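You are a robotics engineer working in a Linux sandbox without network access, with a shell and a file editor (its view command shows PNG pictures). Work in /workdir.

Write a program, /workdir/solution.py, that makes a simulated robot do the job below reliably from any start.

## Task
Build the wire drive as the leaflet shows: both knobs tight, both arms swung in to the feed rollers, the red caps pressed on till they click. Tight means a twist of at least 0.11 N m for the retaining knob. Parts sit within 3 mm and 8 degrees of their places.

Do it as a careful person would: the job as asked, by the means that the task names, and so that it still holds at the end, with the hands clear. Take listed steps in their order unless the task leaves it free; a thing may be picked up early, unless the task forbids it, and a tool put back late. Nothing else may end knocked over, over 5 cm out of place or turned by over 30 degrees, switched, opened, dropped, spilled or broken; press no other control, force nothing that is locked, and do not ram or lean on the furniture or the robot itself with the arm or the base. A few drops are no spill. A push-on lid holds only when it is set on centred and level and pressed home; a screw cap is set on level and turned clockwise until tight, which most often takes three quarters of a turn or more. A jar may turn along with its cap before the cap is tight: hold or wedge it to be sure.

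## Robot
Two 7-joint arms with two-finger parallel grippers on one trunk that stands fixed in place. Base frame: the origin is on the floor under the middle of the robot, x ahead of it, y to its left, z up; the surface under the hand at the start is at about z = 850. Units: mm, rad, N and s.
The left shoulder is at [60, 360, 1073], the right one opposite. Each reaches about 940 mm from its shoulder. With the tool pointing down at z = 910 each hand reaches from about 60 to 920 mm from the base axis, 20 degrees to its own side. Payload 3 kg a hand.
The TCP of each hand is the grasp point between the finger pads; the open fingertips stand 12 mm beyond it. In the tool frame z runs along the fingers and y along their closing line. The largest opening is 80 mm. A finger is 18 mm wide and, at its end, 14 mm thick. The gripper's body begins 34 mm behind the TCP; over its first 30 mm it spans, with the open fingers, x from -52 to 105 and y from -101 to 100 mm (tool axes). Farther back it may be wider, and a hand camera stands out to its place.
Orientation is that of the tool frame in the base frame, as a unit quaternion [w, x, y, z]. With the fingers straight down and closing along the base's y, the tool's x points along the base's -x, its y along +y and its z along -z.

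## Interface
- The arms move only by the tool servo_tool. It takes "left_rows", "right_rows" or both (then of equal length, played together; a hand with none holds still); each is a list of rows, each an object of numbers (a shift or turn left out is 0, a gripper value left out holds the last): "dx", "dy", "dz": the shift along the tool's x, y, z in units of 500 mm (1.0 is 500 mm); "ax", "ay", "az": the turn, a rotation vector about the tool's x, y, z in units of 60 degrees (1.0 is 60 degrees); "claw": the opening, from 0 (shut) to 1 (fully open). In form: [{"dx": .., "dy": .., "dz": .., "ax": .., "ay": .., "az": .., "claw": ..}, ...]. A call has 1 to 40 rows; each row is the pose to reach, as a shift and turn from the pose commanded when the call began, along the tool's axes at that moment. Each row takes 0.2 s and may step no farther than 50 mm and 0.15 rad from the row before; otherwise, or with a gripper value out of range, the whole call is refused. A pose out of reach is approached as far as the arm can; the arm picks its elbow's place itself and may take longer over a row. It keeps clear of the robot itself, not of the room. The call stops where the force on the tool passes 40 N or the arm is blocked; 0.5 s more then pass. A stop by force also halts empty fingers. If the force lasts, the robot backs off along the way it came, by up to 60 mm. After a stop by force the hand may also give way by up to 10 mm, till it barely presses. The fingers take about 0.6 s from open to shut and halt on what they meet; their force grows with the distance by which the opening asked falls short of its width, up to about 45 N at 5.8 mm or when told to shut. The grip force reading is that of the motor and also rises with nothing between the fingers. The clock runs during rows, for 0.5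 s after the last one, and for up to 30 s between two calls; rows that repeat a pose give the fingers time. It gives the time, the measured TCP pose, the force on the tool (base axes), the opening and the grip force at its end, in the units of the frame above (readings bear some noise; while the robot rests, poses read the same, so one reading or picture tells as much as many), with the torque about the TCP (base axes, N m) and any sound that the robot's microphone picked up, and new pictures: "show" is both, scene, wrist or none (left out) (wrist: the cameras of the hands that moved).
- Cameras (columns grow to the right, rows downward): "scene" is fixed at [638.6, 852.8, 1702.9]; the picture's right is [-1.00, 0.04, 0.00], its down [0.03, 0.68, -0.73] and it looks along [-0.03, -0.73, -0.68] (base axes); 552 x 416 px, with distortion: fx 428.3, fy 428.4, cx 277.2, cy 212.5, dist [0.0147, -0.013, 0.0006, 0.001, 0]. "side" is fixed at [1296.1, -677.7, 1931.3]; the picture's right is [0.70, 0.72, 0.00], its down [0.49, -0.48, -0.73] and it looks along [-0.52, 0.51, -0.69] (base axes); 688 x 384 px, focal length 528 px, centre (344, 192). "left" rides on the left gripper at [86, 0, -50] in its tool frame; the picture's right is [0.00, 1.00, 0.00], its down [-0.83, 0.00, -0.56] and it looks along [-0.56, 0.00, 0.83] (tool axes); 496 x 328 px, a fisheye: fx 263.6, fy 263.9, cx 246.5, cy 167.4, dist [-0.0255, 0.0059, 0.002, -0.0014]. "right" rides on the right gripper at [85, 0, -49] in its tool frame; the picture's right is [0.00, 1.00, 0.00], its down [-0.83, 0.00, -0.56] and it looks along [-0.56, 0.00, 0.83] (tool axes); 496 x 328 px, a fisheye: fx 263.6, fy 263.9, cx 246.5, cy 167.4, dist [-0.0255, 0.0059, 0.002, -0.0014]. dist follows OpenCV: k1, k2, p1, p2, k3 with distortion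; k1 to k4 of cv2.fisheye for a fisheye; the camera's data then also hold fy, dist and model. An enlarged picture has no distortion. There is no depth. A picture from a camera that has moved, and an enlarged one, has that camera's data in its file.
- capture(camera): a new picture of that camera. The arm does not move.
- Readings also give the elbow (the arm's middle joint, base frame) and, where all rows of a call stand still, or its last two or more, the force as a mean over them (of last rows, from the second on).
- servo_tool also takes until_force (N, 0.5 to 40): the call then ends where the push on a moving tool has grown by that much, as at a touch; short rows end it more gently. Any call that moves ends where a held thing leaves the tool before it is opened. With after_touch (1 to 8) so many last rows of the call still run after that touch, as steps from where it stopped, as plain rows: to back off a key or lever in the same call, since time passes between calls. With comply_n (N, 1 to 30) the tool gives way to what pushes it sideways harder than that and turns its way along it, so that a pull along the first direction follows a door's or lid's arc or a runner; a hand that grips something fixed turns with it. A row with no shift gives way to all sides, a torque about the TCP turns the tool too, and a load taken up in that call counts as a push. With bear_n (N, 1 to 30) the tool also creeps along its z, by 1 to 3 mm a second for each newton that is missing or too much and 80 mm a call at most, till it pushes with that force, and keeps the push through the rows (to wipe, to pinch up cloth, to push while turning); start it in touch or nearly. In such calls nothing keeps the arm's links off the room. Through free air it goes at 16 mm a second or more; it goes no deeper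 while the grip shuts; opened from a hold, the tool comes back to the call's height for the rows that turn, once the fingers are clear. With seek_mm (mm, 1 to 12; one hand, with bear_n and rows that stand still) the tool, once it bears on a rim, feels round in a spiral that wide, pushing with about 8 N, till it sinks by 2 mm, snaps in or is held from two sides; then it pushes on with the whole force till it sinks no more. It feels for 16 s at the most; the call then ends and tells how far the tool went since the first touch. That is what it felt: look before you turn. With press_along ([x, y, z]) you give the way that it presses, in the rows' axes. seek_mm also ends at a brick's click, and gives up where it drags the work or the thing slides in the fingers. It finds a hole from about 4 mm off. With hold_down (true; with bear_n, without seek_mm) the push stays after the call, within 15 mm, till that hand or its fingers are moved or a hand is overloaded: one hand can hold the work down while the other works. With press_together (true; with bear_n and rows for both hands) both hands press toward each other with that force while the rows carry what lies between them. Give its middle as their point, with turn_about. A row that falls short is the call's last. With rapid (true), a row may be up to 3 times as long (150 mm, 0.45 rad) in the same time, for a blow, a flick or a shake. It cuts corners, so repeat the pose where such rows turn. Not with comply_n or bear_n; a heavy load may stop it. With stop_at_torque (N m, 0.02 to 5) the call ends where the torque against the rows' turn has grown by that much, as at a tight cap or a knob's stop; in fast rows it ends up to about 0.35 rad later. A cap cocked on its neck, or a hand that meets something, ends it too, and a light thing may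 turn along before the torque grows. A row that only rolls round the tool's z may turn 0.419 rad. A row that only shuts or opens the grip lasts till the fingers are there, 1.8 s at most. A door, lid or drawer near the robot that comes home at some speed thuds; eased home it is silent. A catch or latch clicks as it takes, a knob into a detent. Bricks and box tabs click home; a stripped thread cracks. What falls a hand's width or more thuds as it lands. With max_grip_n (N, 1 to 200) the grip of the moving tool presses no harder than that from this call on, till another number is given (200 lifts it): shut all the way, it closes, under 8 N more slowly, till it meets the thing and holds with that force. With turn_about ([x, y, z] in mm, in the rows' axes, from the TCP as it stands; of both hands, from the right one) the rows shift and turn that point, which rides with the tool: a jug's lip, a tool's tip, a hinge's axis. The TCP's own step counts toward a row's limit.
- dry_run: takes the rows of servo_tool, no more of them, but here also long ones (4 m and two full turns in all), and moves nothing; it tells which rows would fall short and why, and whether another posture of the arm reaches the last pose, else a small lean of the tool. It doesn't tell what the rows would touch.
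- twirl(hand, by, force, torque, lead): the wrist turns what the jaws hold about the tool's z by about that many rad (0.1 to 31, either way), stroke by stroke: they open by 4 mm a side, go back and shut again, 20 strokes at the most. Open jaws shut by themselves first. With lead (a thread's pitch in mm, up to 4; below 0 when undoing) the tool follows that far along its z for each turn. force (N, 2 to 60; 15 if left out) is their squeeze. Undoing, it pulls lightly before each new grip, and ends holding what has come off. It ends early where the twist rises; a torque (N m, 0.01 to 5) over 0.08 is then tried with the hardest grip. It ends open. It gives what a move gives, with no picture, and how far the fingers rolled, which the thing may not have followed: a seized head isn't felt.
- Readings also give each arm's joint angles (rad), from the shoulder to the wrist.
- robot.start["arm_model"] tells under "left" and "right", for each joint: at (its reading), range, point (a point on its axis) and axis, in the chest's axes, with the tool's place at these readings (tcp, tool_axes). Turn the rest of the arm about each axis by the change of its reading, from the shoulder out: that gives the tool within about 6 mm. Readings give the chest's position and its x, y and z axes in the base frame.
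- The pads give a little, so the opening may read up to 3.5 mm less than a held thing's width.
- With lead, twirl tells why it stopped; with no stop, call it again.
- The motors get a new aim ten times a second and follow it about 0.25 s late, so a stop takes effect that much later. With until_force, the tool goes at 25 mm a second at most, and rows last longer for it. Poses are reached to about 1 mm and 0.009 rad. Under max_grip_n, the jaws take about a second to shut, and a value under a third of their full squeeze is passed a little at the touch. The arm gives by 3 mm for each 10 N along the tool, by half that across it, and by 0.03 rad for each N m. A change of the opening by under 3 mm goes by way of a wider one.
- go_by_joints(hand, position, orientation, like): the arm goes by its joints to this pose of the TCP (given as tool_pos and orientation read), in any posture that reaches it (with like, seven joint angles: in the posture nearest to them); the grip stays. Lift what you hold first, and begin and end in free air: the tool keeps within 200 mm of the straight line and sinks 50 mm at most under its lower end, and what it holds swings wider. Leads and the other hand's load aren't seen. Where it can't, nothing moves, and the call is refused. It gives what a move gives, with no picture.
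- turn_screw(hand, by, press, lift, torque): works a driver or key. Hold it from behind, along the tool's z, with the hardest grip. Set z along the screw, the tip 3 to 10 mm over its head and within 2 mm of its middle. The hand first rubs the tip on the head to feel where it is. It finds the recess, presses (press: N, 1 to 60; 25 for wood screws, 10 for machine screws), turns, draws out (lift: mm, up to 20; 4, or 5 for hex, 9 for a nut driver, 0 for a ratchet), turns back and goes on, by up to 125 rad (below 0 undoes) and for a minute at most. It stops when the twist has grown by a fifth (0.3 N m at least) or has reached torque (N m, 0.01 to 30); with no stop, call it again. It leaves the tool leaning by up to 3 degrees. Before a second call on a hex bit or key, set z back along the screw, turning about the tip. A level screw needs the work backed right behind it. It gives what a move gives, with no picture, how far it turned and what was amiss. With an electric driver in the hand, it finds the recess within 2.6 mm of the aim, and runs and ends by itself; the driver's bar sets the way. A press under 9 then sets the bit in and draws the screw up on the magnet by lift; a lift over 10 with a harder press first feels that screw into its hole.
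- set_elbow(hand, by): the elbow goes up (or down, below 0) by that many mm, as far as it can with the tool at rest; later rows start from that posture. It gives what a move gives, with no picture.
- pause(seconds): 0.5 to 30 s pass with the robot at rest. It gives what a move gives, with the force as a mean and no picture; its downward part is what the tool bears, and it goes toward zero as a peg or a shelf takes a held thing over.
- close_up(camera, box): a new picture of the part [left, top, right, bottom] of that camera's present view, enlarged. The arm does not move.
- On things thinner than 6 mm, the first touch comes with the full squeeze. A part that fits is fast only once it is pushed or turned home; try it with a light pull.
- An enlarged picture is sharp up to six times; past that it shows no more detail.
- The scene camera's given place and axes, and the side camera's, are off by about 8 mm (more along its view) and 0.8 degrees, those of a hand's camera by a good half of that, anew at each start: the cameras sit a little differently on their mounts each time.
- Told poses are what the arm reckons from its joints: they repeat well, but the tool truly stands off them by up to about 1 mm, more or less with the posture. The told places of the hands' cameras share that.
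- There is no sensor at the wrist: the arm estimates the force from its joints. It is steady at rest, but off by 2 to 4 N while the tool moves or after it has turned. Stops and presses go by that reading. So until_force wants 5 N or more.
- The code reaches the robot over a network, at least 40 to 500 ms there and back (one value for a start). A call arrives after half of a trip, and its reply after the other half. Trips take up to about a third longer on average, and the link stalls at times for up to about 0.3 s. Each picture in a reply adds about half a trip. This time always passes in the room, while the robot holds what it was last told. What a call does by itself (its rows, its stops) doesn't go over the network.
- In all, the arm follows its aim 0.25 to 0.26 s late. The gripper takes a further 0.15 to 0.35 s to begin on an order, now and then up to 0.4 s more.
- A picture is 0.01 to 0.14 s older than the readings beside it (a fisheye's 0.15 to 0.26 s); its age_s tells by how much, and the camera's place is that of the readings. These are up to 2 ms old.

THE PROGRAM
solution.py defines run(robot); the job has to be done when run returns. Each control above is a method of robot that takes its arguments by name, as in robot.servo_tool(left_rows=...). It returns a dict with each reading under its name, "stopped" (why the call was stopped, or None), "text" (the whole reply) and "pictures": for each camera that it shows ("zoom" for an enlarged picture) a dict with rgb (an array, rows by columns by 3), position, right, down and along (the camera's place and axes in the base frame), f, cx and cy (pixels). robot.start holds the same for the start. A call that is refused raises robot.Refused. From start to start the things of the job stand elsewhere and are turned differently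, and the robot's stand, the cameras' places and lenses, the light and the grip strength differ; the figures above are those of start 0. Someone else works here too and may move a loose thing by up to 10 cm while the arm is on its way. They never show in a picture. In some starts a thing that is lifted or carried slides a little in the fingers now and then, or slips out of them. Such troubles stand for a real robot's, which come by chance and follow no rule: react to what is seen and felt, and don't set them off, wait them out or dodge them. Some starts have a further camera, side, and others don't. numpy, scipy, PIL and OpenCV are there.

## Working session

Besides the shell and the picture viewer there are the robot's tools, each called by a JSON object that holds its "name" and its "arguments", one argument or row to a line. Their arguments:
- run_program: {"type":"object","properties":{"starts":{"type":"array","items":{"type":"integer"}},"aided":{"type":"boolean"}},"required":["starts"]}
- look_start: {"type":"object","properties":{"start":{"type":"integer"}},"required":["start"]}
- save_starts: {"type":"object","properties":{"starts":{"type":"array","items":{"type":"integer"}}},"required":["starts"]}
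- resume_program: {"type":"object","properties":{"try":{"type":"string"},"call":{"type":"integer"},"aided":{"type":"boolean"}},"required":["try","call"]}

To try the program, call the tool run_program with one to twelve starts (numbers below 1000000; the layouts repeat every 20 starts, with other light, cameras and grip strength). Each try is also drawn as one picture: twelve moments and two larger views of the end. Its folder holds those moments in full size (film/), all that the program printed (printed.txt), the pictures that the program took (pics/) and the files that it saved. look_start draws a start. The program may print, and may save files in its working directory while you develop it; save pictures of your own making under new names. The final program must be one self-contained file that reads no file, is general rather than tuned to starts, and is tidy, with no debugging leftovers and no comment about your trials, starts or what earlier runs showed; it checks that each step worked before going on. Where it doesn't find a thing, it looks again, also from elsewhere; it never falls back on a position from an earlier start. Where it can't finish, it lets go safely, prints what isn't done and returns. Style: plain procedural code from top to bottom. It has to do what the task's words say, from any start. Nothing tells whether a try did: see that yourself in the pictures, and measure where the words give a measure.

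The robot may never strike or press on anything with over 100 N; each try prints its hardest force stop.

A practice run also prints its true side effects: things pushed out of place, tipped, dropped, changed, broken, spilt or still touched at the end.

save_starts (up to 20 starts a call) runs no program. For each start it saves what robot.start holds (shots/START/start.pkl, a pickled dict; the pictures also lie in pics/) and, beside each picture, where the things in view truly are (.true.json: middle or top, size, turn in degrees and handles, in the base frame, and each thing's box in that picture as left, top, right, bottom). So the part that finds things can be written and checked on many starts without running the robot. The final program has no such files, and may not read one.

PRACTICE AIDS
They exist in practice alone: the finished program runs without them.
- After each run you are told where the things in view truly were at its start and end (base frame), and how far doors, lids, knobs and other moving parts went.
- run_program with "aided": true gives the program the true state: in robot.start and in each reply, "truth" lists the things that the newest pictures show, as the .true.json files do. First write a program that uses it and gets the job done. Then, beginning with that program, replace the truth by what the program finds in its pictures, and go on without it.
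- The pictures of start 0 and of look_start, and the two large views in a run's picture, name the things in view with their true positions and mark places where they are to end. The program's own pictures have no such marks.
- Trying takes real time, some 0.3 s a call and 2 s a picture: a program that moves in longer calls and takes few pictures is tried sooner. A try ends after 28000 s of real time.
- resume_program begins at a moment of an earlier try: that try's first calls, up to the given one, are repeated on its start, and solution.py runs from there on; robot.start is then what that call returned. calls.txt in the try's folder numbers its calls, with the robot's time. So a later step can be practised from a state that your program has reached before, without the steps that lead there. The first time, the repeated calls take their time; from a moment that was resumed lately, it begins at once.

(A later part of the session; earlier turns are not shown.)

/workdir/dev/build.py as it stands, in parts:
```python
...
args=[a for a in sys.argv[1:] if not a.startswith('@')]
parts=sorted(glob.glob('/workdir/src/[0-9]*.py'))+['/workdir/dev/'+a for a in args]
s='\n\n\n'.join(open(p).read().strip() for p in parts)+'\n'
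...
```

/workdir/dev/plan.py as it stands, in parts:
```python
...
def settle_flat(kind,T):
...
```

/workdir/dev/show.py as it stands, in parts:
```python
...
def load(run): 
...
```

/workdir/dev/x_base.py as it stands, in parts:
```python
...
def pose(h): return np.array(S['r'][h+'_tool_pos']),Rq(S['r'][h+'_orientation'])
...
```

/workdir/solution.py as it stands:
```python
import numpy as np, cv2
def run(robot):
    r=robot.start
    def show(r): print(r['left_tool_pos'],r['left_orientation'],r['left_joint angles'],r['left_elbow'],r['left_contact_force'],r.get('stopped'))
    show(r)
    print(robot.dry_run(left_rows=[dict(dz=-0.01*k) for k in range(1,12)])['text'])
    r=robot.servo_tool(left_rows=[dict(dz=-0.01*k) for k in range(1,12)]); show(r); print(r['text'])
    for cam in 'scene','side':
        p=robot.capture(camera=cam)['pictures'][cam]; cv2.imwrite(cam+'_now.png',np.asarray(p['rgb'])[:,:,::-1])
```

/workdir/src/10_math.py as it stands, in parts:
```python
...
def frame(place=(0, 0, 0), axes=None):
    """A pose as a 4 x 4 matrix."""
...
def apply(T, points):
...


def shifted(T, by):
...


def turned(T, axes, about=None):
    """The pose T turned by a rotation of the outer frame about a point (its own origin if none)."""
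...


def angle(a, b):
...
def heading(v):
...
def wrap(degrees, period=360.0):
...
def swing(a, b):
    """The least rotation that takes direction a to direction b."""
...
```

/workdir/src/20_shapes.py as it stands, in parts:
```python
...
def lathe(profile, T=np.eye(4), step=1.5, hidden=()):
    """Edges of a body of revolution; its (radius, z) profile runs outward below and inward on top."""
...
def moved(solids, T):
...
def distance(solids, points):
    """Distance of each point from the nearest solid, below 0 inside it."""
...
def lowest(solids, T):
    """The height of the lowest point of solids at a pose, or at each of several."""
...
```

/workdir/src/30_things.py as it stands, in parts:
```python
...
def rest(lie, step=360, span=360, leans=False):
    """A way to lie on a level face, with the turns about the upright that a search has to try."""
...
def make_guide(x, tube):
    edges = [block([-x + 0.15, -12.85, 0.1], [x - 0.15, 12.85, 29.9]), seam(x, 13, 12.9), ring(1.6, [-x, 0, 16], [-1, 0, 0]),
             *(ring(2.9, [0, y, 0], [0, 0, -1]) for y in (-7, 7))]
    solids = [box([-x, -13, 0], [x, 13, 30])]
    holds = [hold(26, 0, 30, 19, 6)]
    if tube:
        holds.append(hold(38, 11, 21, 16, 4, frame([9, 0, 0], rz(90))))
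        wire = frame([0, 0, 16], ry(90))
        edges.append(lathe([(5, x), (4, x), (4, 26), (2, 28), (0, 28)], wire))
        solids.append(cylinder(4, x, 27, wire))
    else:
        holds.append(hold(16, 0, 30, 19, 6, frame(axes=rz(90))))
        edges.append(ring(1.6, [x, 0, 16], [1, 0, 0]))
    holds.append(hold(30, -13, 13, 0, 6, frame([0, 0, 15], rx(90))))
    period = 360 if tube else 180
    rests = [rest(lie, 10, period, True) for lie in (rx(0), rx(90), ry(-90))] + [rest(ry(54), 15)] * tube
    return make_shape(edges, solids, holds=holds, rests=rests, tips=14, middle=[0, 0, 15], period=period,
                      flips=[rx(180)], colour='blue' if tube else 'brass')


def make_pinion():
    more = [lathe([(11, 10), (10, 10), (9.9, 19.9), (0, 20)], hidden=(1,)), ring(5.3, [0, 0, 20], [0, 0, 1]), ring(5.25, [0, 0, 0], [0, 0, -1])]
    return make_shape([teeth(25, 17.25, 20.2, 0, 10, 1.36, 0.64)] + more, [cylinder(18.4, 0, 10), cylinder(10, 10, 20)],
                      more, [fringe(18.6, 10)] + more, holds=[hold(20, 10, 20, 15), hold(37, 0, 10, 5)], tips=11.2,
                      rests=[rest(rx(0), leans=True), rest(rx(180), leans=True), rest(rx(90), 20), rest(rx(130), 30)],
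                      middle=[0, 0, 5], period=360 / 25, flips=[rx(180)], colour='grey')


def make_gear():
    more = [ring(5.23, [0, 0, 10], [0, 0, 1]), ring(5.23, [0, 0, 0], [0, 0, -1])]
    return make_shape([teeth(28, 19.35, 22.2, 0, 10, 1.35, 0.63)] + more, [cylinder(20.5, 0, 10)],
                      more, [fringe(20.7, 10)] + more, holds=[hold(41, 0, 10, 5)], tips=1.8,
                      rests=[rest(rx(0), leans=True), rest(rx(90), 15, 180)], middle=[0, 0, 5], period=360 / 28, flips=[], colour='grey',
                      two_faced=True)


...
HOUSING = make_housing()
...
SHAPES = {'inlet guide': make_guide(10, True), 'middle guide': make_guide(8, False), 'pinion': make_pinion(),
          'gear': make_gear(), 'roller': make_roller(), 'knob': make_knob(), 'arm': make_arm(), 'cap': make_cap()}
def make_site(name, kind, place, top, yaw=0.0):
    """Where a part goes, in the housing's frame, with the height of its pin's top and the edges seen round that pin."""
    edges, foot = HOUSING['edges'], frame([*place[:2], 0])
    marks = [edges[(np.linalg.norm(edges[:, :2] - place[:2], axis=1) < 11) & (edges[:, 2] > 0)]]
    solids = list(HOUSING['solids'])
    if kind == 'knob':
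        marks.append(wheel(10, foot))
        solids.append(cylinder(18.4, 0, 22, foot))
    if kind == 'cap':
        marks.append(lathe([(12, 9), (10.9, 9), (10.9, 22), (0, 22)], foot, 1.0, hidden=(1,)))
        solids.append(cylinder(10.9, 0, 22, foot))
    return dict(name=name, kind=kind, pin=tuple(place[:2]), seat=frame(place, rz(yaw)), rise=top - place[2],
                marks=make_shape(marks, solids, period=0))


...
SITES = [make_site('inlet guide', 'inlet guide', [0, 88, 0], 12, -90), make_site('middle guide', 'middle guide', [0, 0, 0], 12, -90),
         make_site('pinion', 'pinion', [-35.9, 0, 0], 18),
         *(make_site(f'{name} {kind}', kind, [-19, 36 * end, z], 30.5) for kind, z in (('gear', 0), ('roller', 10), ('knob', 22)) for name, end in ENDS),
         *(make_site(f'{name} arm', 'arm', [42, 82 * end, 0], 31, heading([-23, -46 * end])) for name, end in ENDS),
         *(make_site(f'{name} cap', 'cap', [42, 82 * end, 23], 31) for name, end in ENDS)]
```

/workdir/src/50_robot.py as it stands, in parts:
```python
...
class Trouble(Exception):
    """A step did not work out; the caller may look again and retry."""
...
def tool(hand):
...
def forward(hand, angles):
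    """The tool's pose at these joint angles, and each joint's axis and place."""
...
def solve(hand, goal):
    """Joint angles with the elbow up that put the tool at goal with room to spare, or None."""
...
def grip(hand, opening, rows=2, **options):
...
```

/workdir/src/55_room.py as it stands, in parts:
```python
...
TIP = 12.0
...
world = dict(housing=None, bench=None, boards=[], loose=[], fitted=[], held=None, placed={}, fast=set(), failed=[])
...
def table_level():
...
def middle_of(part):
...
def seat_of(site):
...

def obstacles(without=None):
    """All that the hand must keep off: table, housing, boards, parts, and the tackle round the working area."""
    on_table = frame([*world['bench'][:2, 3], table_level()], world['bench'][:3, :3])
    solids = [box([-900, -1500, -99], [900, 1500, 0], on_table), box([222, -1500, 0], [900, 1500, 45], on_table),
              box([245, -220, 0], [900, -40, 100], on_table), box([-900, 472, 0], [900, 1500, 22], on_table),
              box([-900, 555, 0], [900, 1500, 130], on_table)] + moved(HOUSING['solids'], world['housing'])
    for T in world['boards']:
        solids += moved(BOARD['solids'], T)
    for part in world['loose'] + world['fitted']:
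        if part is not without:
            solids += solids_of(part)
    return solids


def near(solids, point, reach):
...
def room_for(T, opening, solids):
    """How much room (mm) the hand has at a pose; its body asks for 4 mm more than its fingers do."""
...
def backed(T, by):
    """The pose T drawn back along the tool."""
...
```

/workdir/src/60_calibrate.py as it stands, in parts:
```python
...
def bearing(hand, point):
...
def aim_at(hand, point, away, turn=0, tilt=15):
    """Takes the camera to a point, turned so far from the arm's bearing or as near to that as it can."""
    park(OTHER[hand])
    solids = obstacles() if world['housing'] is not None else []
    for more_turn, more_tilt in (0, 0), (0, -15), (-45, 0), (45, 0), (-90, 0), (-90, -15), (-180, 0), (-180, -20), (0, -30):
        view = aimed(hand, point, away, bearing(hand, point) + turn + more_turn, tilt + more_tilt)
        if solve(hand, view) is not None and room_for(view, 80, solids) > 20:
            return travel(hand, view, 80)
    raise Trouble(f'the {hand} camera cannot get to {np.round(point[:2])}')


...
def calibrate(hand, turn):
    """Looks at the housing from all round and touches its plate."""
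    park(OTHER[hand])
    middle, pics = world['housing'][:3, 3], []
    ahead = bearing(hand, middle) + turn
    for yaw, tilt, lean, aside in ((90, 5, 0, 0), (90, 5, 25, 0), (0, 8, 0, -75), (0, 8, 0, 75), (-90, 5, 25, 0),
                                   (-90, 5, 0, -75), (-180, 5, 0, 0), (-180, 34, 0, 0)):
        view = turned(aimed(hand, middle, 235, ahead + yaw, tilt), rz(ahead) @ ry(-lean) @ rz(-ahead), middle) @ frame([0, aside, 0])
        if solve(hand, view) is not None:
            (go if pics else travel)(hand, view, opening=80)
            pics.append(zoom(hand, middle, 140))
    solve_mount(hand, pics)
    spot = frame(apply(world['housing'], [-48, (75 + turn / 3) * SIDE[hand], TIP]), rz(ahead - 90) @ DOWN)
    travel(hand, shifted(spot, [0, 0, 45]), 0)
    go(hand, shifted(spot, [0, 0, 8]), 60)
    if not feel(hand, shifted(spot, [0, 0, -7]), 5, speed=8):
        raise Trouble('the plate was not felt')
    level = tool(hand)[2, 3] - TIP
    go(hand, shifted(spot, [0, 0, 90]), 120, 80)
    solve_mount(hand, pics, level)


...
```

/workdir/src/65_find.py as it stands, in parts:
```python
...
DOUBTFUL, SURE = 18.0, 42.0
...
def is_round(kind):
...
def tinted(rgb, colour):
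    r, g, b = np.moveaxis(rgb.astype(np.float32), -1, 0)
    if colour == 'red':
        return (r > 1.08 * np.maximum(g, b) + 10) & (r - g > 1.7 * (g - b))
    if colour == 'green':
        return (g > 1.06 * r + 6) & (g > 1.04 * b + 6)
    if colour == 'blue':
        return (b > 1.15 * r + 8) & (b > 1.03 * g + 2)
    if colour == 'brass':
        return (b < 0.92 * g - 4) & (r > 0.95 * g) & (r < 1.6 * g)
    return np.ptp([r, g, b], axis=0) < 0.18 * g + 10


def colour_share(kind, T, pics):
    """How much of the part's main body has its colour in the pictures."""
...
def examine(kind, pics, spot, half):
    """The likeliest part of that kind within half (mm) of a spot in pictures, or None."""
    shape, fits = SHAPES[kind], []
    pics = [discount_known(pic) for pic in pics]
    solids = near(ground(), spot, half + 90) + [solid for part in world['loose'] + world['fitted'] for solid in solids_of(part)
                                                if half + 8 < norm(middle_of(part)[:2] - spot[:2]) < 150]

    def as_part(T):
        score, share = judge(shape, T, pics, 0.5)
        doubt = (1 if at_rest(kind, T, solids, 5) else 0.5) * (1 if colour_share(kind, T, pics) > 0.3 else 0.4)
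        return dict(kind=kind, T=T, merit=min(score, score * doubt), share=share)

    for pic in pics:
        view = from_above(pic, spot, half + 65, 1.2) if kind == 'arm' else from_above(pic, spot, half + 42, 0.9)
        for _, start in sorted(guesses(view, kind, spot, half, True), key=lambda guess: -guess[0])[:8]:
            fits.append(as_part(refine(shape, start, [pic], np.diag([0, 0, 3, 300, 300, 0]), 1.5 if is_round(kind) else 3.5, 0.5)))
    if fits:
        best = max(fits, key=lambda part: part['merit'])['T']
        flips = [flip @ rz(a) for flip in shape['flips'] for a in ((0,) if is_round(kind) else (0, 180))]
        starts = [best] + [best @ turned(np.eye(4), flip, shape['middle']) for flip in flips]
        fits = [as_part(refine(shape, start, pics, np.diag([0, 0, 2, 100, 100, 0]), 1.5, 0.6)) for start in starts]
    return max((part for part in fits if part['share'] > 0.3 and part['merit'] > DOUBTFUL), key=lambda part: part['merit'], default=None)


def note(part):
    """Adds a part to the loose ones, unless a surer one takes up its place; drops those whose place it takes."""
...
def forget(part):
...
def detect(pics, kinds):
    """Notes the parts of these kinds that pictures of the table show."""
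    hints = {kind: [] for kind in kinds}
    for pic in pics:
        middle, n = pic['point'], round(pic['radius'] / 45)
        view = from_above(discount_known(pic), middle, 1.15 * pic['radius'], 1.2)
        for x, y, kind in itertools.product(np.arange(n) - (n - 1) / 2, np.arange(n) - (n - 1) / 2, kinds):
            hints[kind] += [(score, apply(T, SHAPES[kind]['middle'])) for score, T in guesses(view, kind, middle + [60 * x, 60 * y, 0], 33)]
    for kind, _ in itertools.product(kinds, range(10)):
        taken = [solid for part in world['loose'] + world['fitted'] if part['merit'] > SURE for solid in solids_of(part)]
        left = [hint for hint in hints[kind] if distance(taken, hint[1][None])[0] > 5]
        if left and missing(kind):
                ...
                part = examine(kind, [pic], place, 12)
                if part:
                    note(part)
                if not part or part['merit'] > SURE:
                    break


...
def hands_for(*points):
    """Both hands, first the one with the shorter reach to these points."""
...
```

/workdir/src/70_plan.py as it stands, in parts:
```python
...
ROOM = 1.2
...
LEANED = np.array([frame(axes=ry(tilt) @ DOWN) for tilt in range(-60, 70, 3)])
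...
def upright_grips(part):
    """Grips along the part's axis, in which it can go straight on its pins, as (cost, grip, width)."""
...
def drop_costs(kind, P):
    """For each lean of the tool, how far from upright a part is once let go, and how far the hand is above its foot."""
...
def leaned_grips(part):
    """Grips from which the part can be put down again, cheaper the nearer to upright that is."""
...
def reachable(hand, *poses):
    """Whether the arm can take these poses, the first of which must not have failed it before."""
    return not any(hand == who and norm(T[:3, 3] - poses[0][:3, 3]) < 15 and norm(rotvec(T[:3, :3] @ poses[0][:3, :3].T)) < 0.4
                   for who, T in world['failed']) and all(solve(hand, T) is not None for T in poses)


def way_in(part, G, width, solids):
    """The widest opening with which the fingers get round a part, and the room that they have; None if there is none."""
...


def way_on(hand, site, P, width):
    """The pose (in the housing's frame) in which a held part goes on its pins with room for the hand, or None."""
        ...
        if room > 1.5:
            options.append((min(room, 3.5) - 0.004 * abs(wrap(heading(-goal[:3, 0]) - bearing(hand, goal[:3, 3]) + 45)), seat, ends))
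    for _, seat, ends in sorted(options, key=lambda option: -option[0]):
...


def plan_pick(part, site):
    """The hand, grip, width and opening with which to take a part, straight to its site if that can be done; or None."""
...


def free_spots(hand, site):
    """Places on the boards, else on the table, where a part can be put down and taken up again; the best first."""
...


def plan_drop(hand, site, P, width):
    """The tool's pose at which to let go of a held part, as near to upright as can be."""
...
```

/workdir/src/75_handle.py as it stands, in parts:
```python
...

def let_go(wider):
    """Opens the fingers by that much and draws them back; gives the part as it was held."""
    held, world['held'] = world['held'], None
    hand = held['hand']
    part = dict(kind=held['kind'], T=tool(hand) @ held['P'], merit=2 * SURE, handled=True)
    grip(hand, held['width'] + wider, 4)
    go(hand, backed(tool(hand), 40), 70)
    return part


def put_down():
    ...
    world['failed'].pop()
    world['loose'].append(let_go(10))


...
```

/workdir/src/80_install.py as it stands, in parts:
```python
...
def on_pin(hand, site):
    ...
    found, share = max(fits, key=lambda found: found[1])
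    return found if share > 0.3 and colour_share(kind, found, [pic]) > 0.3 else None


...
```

View /workdir/m.png

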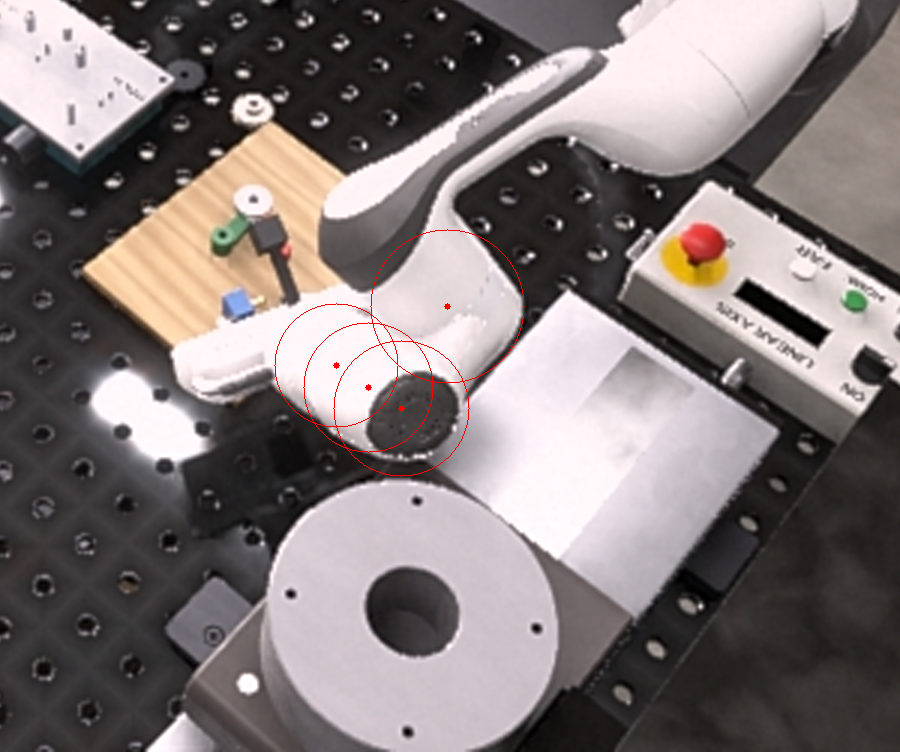

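```bash
cd /workdir; cp -r src bak/src_1200; python3 - <<'E'
import re
def sub(f,a,b,n=1):
    p='/workdir/src/'+f; s=open(p).read(); assert s.count(a)==n,(f,a,s.count(a)); open(p,'w').write(s.replace(a,b))
# room
sub('55_room.py','''def obstacles(without=None):
    """All that the hand must keep off: table, housing, boards, parts, and the tackle round the working area."""
    on_table = frame([*world['bench'][:2, 3], table_level()], world['bench'][:3, :3])
    solids = [box([-900, -1500, -99], [900, 1500, 0], on_table), box([222, -1500, 0], [900, 1500, 45], on_table),
              box([245, -220, 0], [900, -40, 100], on_table), box([-900, 472, 0], [900, 1500, 22], on_table),
              box([-900, 555, 0], [900, 1500, 130], on_table)] + moved(HOUSING['solids'], world['housing'])
''','''def tackle():
    """The table and what stands round the working area: fixture, leaflet, torch, and the linear axis with its carriage."""
    on_table = frame([*world['bench'][:2, 3], table_level()], world['bench'][:3, :3])
    return moved([box([-900, -1500, -99], [900, 1500, 0]), box([222, -1500, 0], [900, 1500, 45]), box([238, -175, 0], [900, -80, 110]),
                  box([385, -40, 0], [900, 450, 270]), box([180, -1500, 0], [900, -505, 55]), box([90, -1500, 0], [900, -640, 80]),
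                  box([-900, 472, 0], [900, 1500, 22]), box([-900, 555, 0], [900, 1500, 130]), box([150, 550, 0], [900, 1500, 250])], on_table)


def can_take(hand, T):
    """Whether the arm can put the tool at a pose with its wrist and forearm clear of the tackle."""
    angles = solve(hand, T)
    if angles is None:
        return False
    elbow, wrist = forward(hand, angles)[2][3:5]
    spine = np.vstack([np.linspace(elbow, wrist, 7), apply(T, [[0, 0, -190], [0, 0, -255]])])
    return world['bench'] is None or distance(tackle(), spine).min() > 70


def obstacles(without=None):
    """All that the hand must keep off: the tackle, the housing, the boards and the parts."""
    solids = tackle() + moved(HOUSING['solids'], world['housing'])
''')
sub('60_calibrate.py',"if solve(hand, view) is not None and room_for","if can_take(hand, view) and room_for")
sub('60_calibrate.py',"        if solve(hand, view) is not None:\n","        if can_take(hand, view):\n")
sub('60_calibrate.py',"    level = tool(hand)[2, 3] - TIP\n","    level = tool(hand)[2, 3] - TIP - 0.4  # after a touch the hand gives way a little\n")
sub('70_plan.py',"all(solve(hand, T) is not None for T in poses)","all(can_take(hand, T) for T in poses)")
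# colour, rests, flips
sub('65_find.py',"(b > 1.15 * r + 8) & (b > 1.03 * g + 2)","(b > 1.15 * r + 8) & (b > 1.03 * g + 2) | (b > 240) & (b > r + 15) & (b > g - 5)")
sub('30_things.py',"rest(rx(90), 20)","rest(rx(90), 10)",3)
sub('30_things.py',"rest(rx(90), 15, 180)","rest(rx(90), 10, 180)",2)
sub('30_things.py',"flips=[rx(180)], colour='blue'","flips=[rx(180), ry(180), rz(180)], colour='blue'")
sub('65_find.py','''        flips = [flip @ rz(a) for flip in shape['flips'] for a in ((0,) if is_round(kind) else (0, 180))]
        starts = [best] + [best @ turned(np.eye(4), flip, shape['middle']) for flip in flips]
''','''        starts = [best] + [best @ turned(np.eye(4), flip, shape['middle']) for flip in shape['flips']]
''')
sub('65_find.py',"key=lambda guess: -guess[0])[:8]","key=lambda guess: -guess[0])[:10]")
sub('65_find.py','''                if part:
                    note(part)
                if not part or part['merit'] > SURE:
                    break
''','''                if part:
                    note(part)
                    if part['merit'] > SURE:
                        break
''')
sub('30_things.py',"lathe([(12, 9), (10.9, 9), (10.9, 22), (0, 22)], foot, 1.0, hidden=(1,))","lathe([(12, 9), (11, 9), (11, 21.4), (10.4, 22), (0, 22)], foot, 1.0, hidden=(1,))")
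sub('80_install.py',"return found if share > 0.3 and colour_share(kind, found, [pic]) > 0.3 else None","return found if share > 0.3 and (kind == 'arm' or colour_share(kind, found, [pic]) > 0.3) else None")
# planning
s=open('/workdir/src/70_plan.py').read()
a=s.index('def plan_pick'); b=s.index('def free_spots')
s=s[:a]+'''def plan_direct(part, site):
    """The hand, grip, width and opening with which a part can go straight to its site, or None."""
    solids = near(obstacles(part), middle_of(part), 220)
    options, checked = [], {}
    for cost, G, width in upright_grips(part) if part['T'][2, 2] > 0.6 else ():
        way = way_in(part, G, width, solids)
        if way:
            options.append((cost - 0.4 * (way[0] - width) - 1.5 * min(way[1], 5), G, width, way[0]))
    for hand in hands_for(middle_of(part), seat_of(site)[:3, 3]):
        for _, G, width, opening in sorted(options, key=lambda option: option[0] + 0.01 * strain(hand, part['T'] @ option[1])):
            alike = (hand, width, G[2, 3], is_round(part['kind']) or heading(G[:3, 0]))
            if checked.get(alike, True) and reachable(hand, part['T'] @ G, backed(part['T'] @ G, 40)):
                checked[alike] = way_on(hand, site, inv(G), width) is not None
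                if checked[alike]:
                    return hand, G, width, opening


def plan_regrip(part, site):
    """The same for a grip in which the part can at least be laid down anew."""
    hands = hands_for(middle_of(part), seat_of(site)[:3, 3])
    solids = near(obstacles(part), middle_of(part), 220)
    options = []
    for cost, G, width in sorted(leaned_grips(part), key=lambda grip: grip[0]):
        if options and cost > min(option[0] for option in options):
            break
        way = way_in(part, G, width, solids)
        for hand in hands if way else ():
            if reachable(hand, part['T'] @ G, backed(part['T'] @ G, 40)):
                options.append((cost + 0.4 * (width + 14 - way[0]) + 1.5 * max(4 - way[1], 0) + 4 * hands.index(hand), hand, G, width, way[0]))
                break
    return min(options, key=lambda option: option[0])[1:] if options else None


def plan_pick(part, site):
    return plan_direct(part, site) or plan_regrip(part, site)


'''+s[b:]
s=s.replace('''def way_in(''','''def strain(hand, T):
    """How far the wrist is turned from the middle of its range at a pose."""
    return abs(wrap(heading(-T[:3, 0]) - bearing(hand, T[:3, 3]) + 45))


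def way_in(''')
s=s.replace("min(room, 3.5) - 0.004 * abs(wrap(heading(-goal[:3, 0]) - bearing(hand, goal[:3, 3]) + 45)), seat","min(room, 3.5) - 0.004 * strain(hand, goal), seat")
a=s.index('def plan_drop')
s=s[:a]+'''def drop_poses(hand, site, P, width):
    """Poses of the tool at which a held part can be let go, first those that leave it nearest to upright."""
    shape, solids, spots = SHAPES[site['kind']], obstacles(), free_spots(hand, site)
    cost, spare = drop_costs(site['kind'], P)
    cost = cost + np.where(spare > ROOM, 0, np.where(spare > -12, 8, np.inf))
    for some in spots[:24], spots[24:200:4]:
        for i, spot in itertools.product(np.argsort(cost)[:np.isfinite(cost).sum()], some):
            close = near(solids, spot, 230)
            for turn in 0, -30, 30, -60, 60, -90, 90, -120, 120, -150, 150, 180:
                goal = turned(LEANED[i], rz(bearing(hand, spot) - 45 + turn))
                goal = shifted(goal, spot - np.r_[apply(goal @ P, shape['middle'])[:2], lowest(shape['solids'], goal @ P)])
                if (all(room_for(backed(goal, back), width + 10, close) > ROOM + back / 10 for back in (0, 20, 40))
                        and distance(close, apply(shifted(goal @ P, [0, 0, 8]), shape['edges'][::9, :3])).min() > 7
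                        and reachable(hand, goal, backed(goal, 45))):
                    yield goal


def leads_on(site, T):
    """Whether a part that is let go at a pose, upright or nearly, can go straight to its site however it settles."""
    T = turned(T, swing(T[:3, 2], [0, 0, 1]))
    return all(plan_direct(dict(kind=site['kind'], T=turned(T, rz(by))), site) for by in (-15, 15))


def plan_drop(hand, site, P, width):
    """The tool's pose at which to let go of a held part."""
    goals = list(itertools.islice(drop_poses(hand, site, P, width), 14))
    if not goals:
        world['failed'].clear()
        raise Trouble(f'there is no place to put the {site["kind"]} down')
    return next((goal for goal in goals if (goal @ P)[2, 2] > 0.8 and leads_on(site, goal @ P)), goals[0])
'''
open('/workdir/src/70_plan.py','w').write(s)
sub('75_handle.py','''def let_go(wider):
    """Opens the fingers by that much and draws them back; gives the part as it was held."""
    held, world['held'] = world['held'], None
    hand = held['hand']
    part = dict(kind=held['kind'], T=tool(hand) @ held['P'], merit=2 * SURE, handled=True)
    grip(hand, held['width'] + wider, 4)
    go(hand, backed(tool(hand), 40), 70)
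    return part
''','''def let_go(wider):
    """Opens the fingers by that much and draws them back."""
    held, world['held'] = world['held'], None
    grip(held['hand'], held['width'] + wider, 4)
    go(held['hand'], backed(tool(held['hand']), 40), 70)
''')
sub('75_handle.py',"    world['loose'].append(let_go(10))\n","    world['loose'].append(dict(kind=held['kind'], T=tool(hand) @ held['P'], merit=2 * SURE, handled=True))\n    let_go(10)\n")
E
cat > dev/plan2.py <<'E'
# every heading of the parts that are not round, at several spots: does the plan end on the pins?
exec(open('/workdir/dev/plan.py').read().split('def one')[0])
def one(run):
    L=load(run+'/'); E=L[-1]; out=f'== {run}\n'
    class R: start=E['start']
    for name in 'inlet guide','first arm','second arm','middle guide':
        S=E['snap'][name]; site=[s for s in SITES if s['name']==name][0]; kind=site['kind']
        for y in -330,330:
            row=[]
            for yaw in range(0,360 if kind!='middle guide' else 180,30):
                bot.update(robot=R,reading=dict(S['reading'])); world.update(S['world']); world.update(held=None,failed=[],loose=[]); t0=time.time()
                part=dict(kind=kind,T=frame(apply(world['housing'],[20,y,-34]),rz(yaw)),merit=99); world['loose'].append(part); o=''
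                try:
                  for n in range(4):
                    plan=plan_pick(part,site)
                    if plan is None: raise Trouble('no grip')
                    hand,G,width,opening=plan; g=part['T']@G; forget(part); bot['reading'][hand+'_tool_pos']=g[:3,3]; o+=hand[0]
                    P=inv(G); seat=way_on(hand,site,P,width) if angle(P[:3,2],[0,0,-1])<3 else None
                    if seat is not None: break
                    T=plan_drop(hand,site,P,width)@P
                    part=dict(kind=kind,T=settle_flat(kind,T),merit=99); world['loose'].append(part)
                except Trouble as e: o+=f'!{e}'
                row.append(o+(f'({time.time()-t0:.0f})' if len(o)>1 else ''))
            out+=f'{name:13}{y:5} '+' '.join(row)+'\n'
    return out
from multiprocessing import Pool
for o in Pool(2).imap(one,sys.argv[1:]): print(o,end='',flush=True)
E
export OMP_NUM_THREADS=1 OPENBLAS_NUM_THREADS=1; time python3 dev/plan2.py 018_start1 018_start6 018_start11 018_start12
```

```text
== 018_start1
inlet guide   -330 r rr(1) rr(1) r r r r r r r r r
inlet guide    330 l l l l r l l l l l l l
first arm     -330 r r r r r r r r r r r r
first arm      330 l l l l l l l l l l l l
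second arm    -330 r r r r r r r r r r r r
second arm     330 l l l l l l l l l l l l
middle guide  -330 r r r r r r
middle guide   330 l l l l l l
== 018_start6
inlet guide   -330 r rl(1) rl(1) r r r r r r r r r
inlet guide    330 l l l l ll(1) ll(1) l l l l l l
first arm     -330 r r r r r r r r r r r r
first arm      330 l l l l l l l l l l l l
second arm    -330 r r r r r r r r r r r r
second arm     330 l l l l l l l l l l l l
middle guide  -330 r r r r r r
middle guide   330 l l l l l l
== 018_start11
inlet guide   -330 r rr(1) rr(1) r r r r r r r r r
inlet guide    330 l l l l ll(1) l l l l l l l
first arm     -330 r r r r r r r r r r r r
first arm      330 l l l l l l l l l l l l
second arm    -330 r r r r r r r r r r r r
second arm     330 lr(8) lr(9) lr(8) lr(8) lr(8) lr(8) lr(8) lr(8) lr(8) lr(9) lr(9) lr(8)
middle guide  -330 r r r r r r
middle guide   330 l l l l l l
== 018_start12
inlet guide   -330 rl(1) rl(1) rl(1) rl(1) rl(1) rl(1) rl(1) rl(1) rl(1) rl(1) rl(1) rl(1)
inlet guide    330 l l l l l l l l l l l l
first arm     -330 rl(10) rl(10) ll(21) ll(13) ll(11) ll(11) ll(12) ll(14) rl(9) rl(9) rl(9) rl(9)
first arm      330 l l l l l l l l l l l l
second arm    -330 r r r r r r r r r r r r
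second arm     330 l l l l l l l l l l l l
middle guide  -330 r r r r r r
middle guide   330 l l l l l l
real	3m46.947s
user	6m40.796s
sys	0m0.494s
```

```bash
cd /workdir
python3 dev/build.py hooks.py t_full.py
```

```text
2015 lines
```

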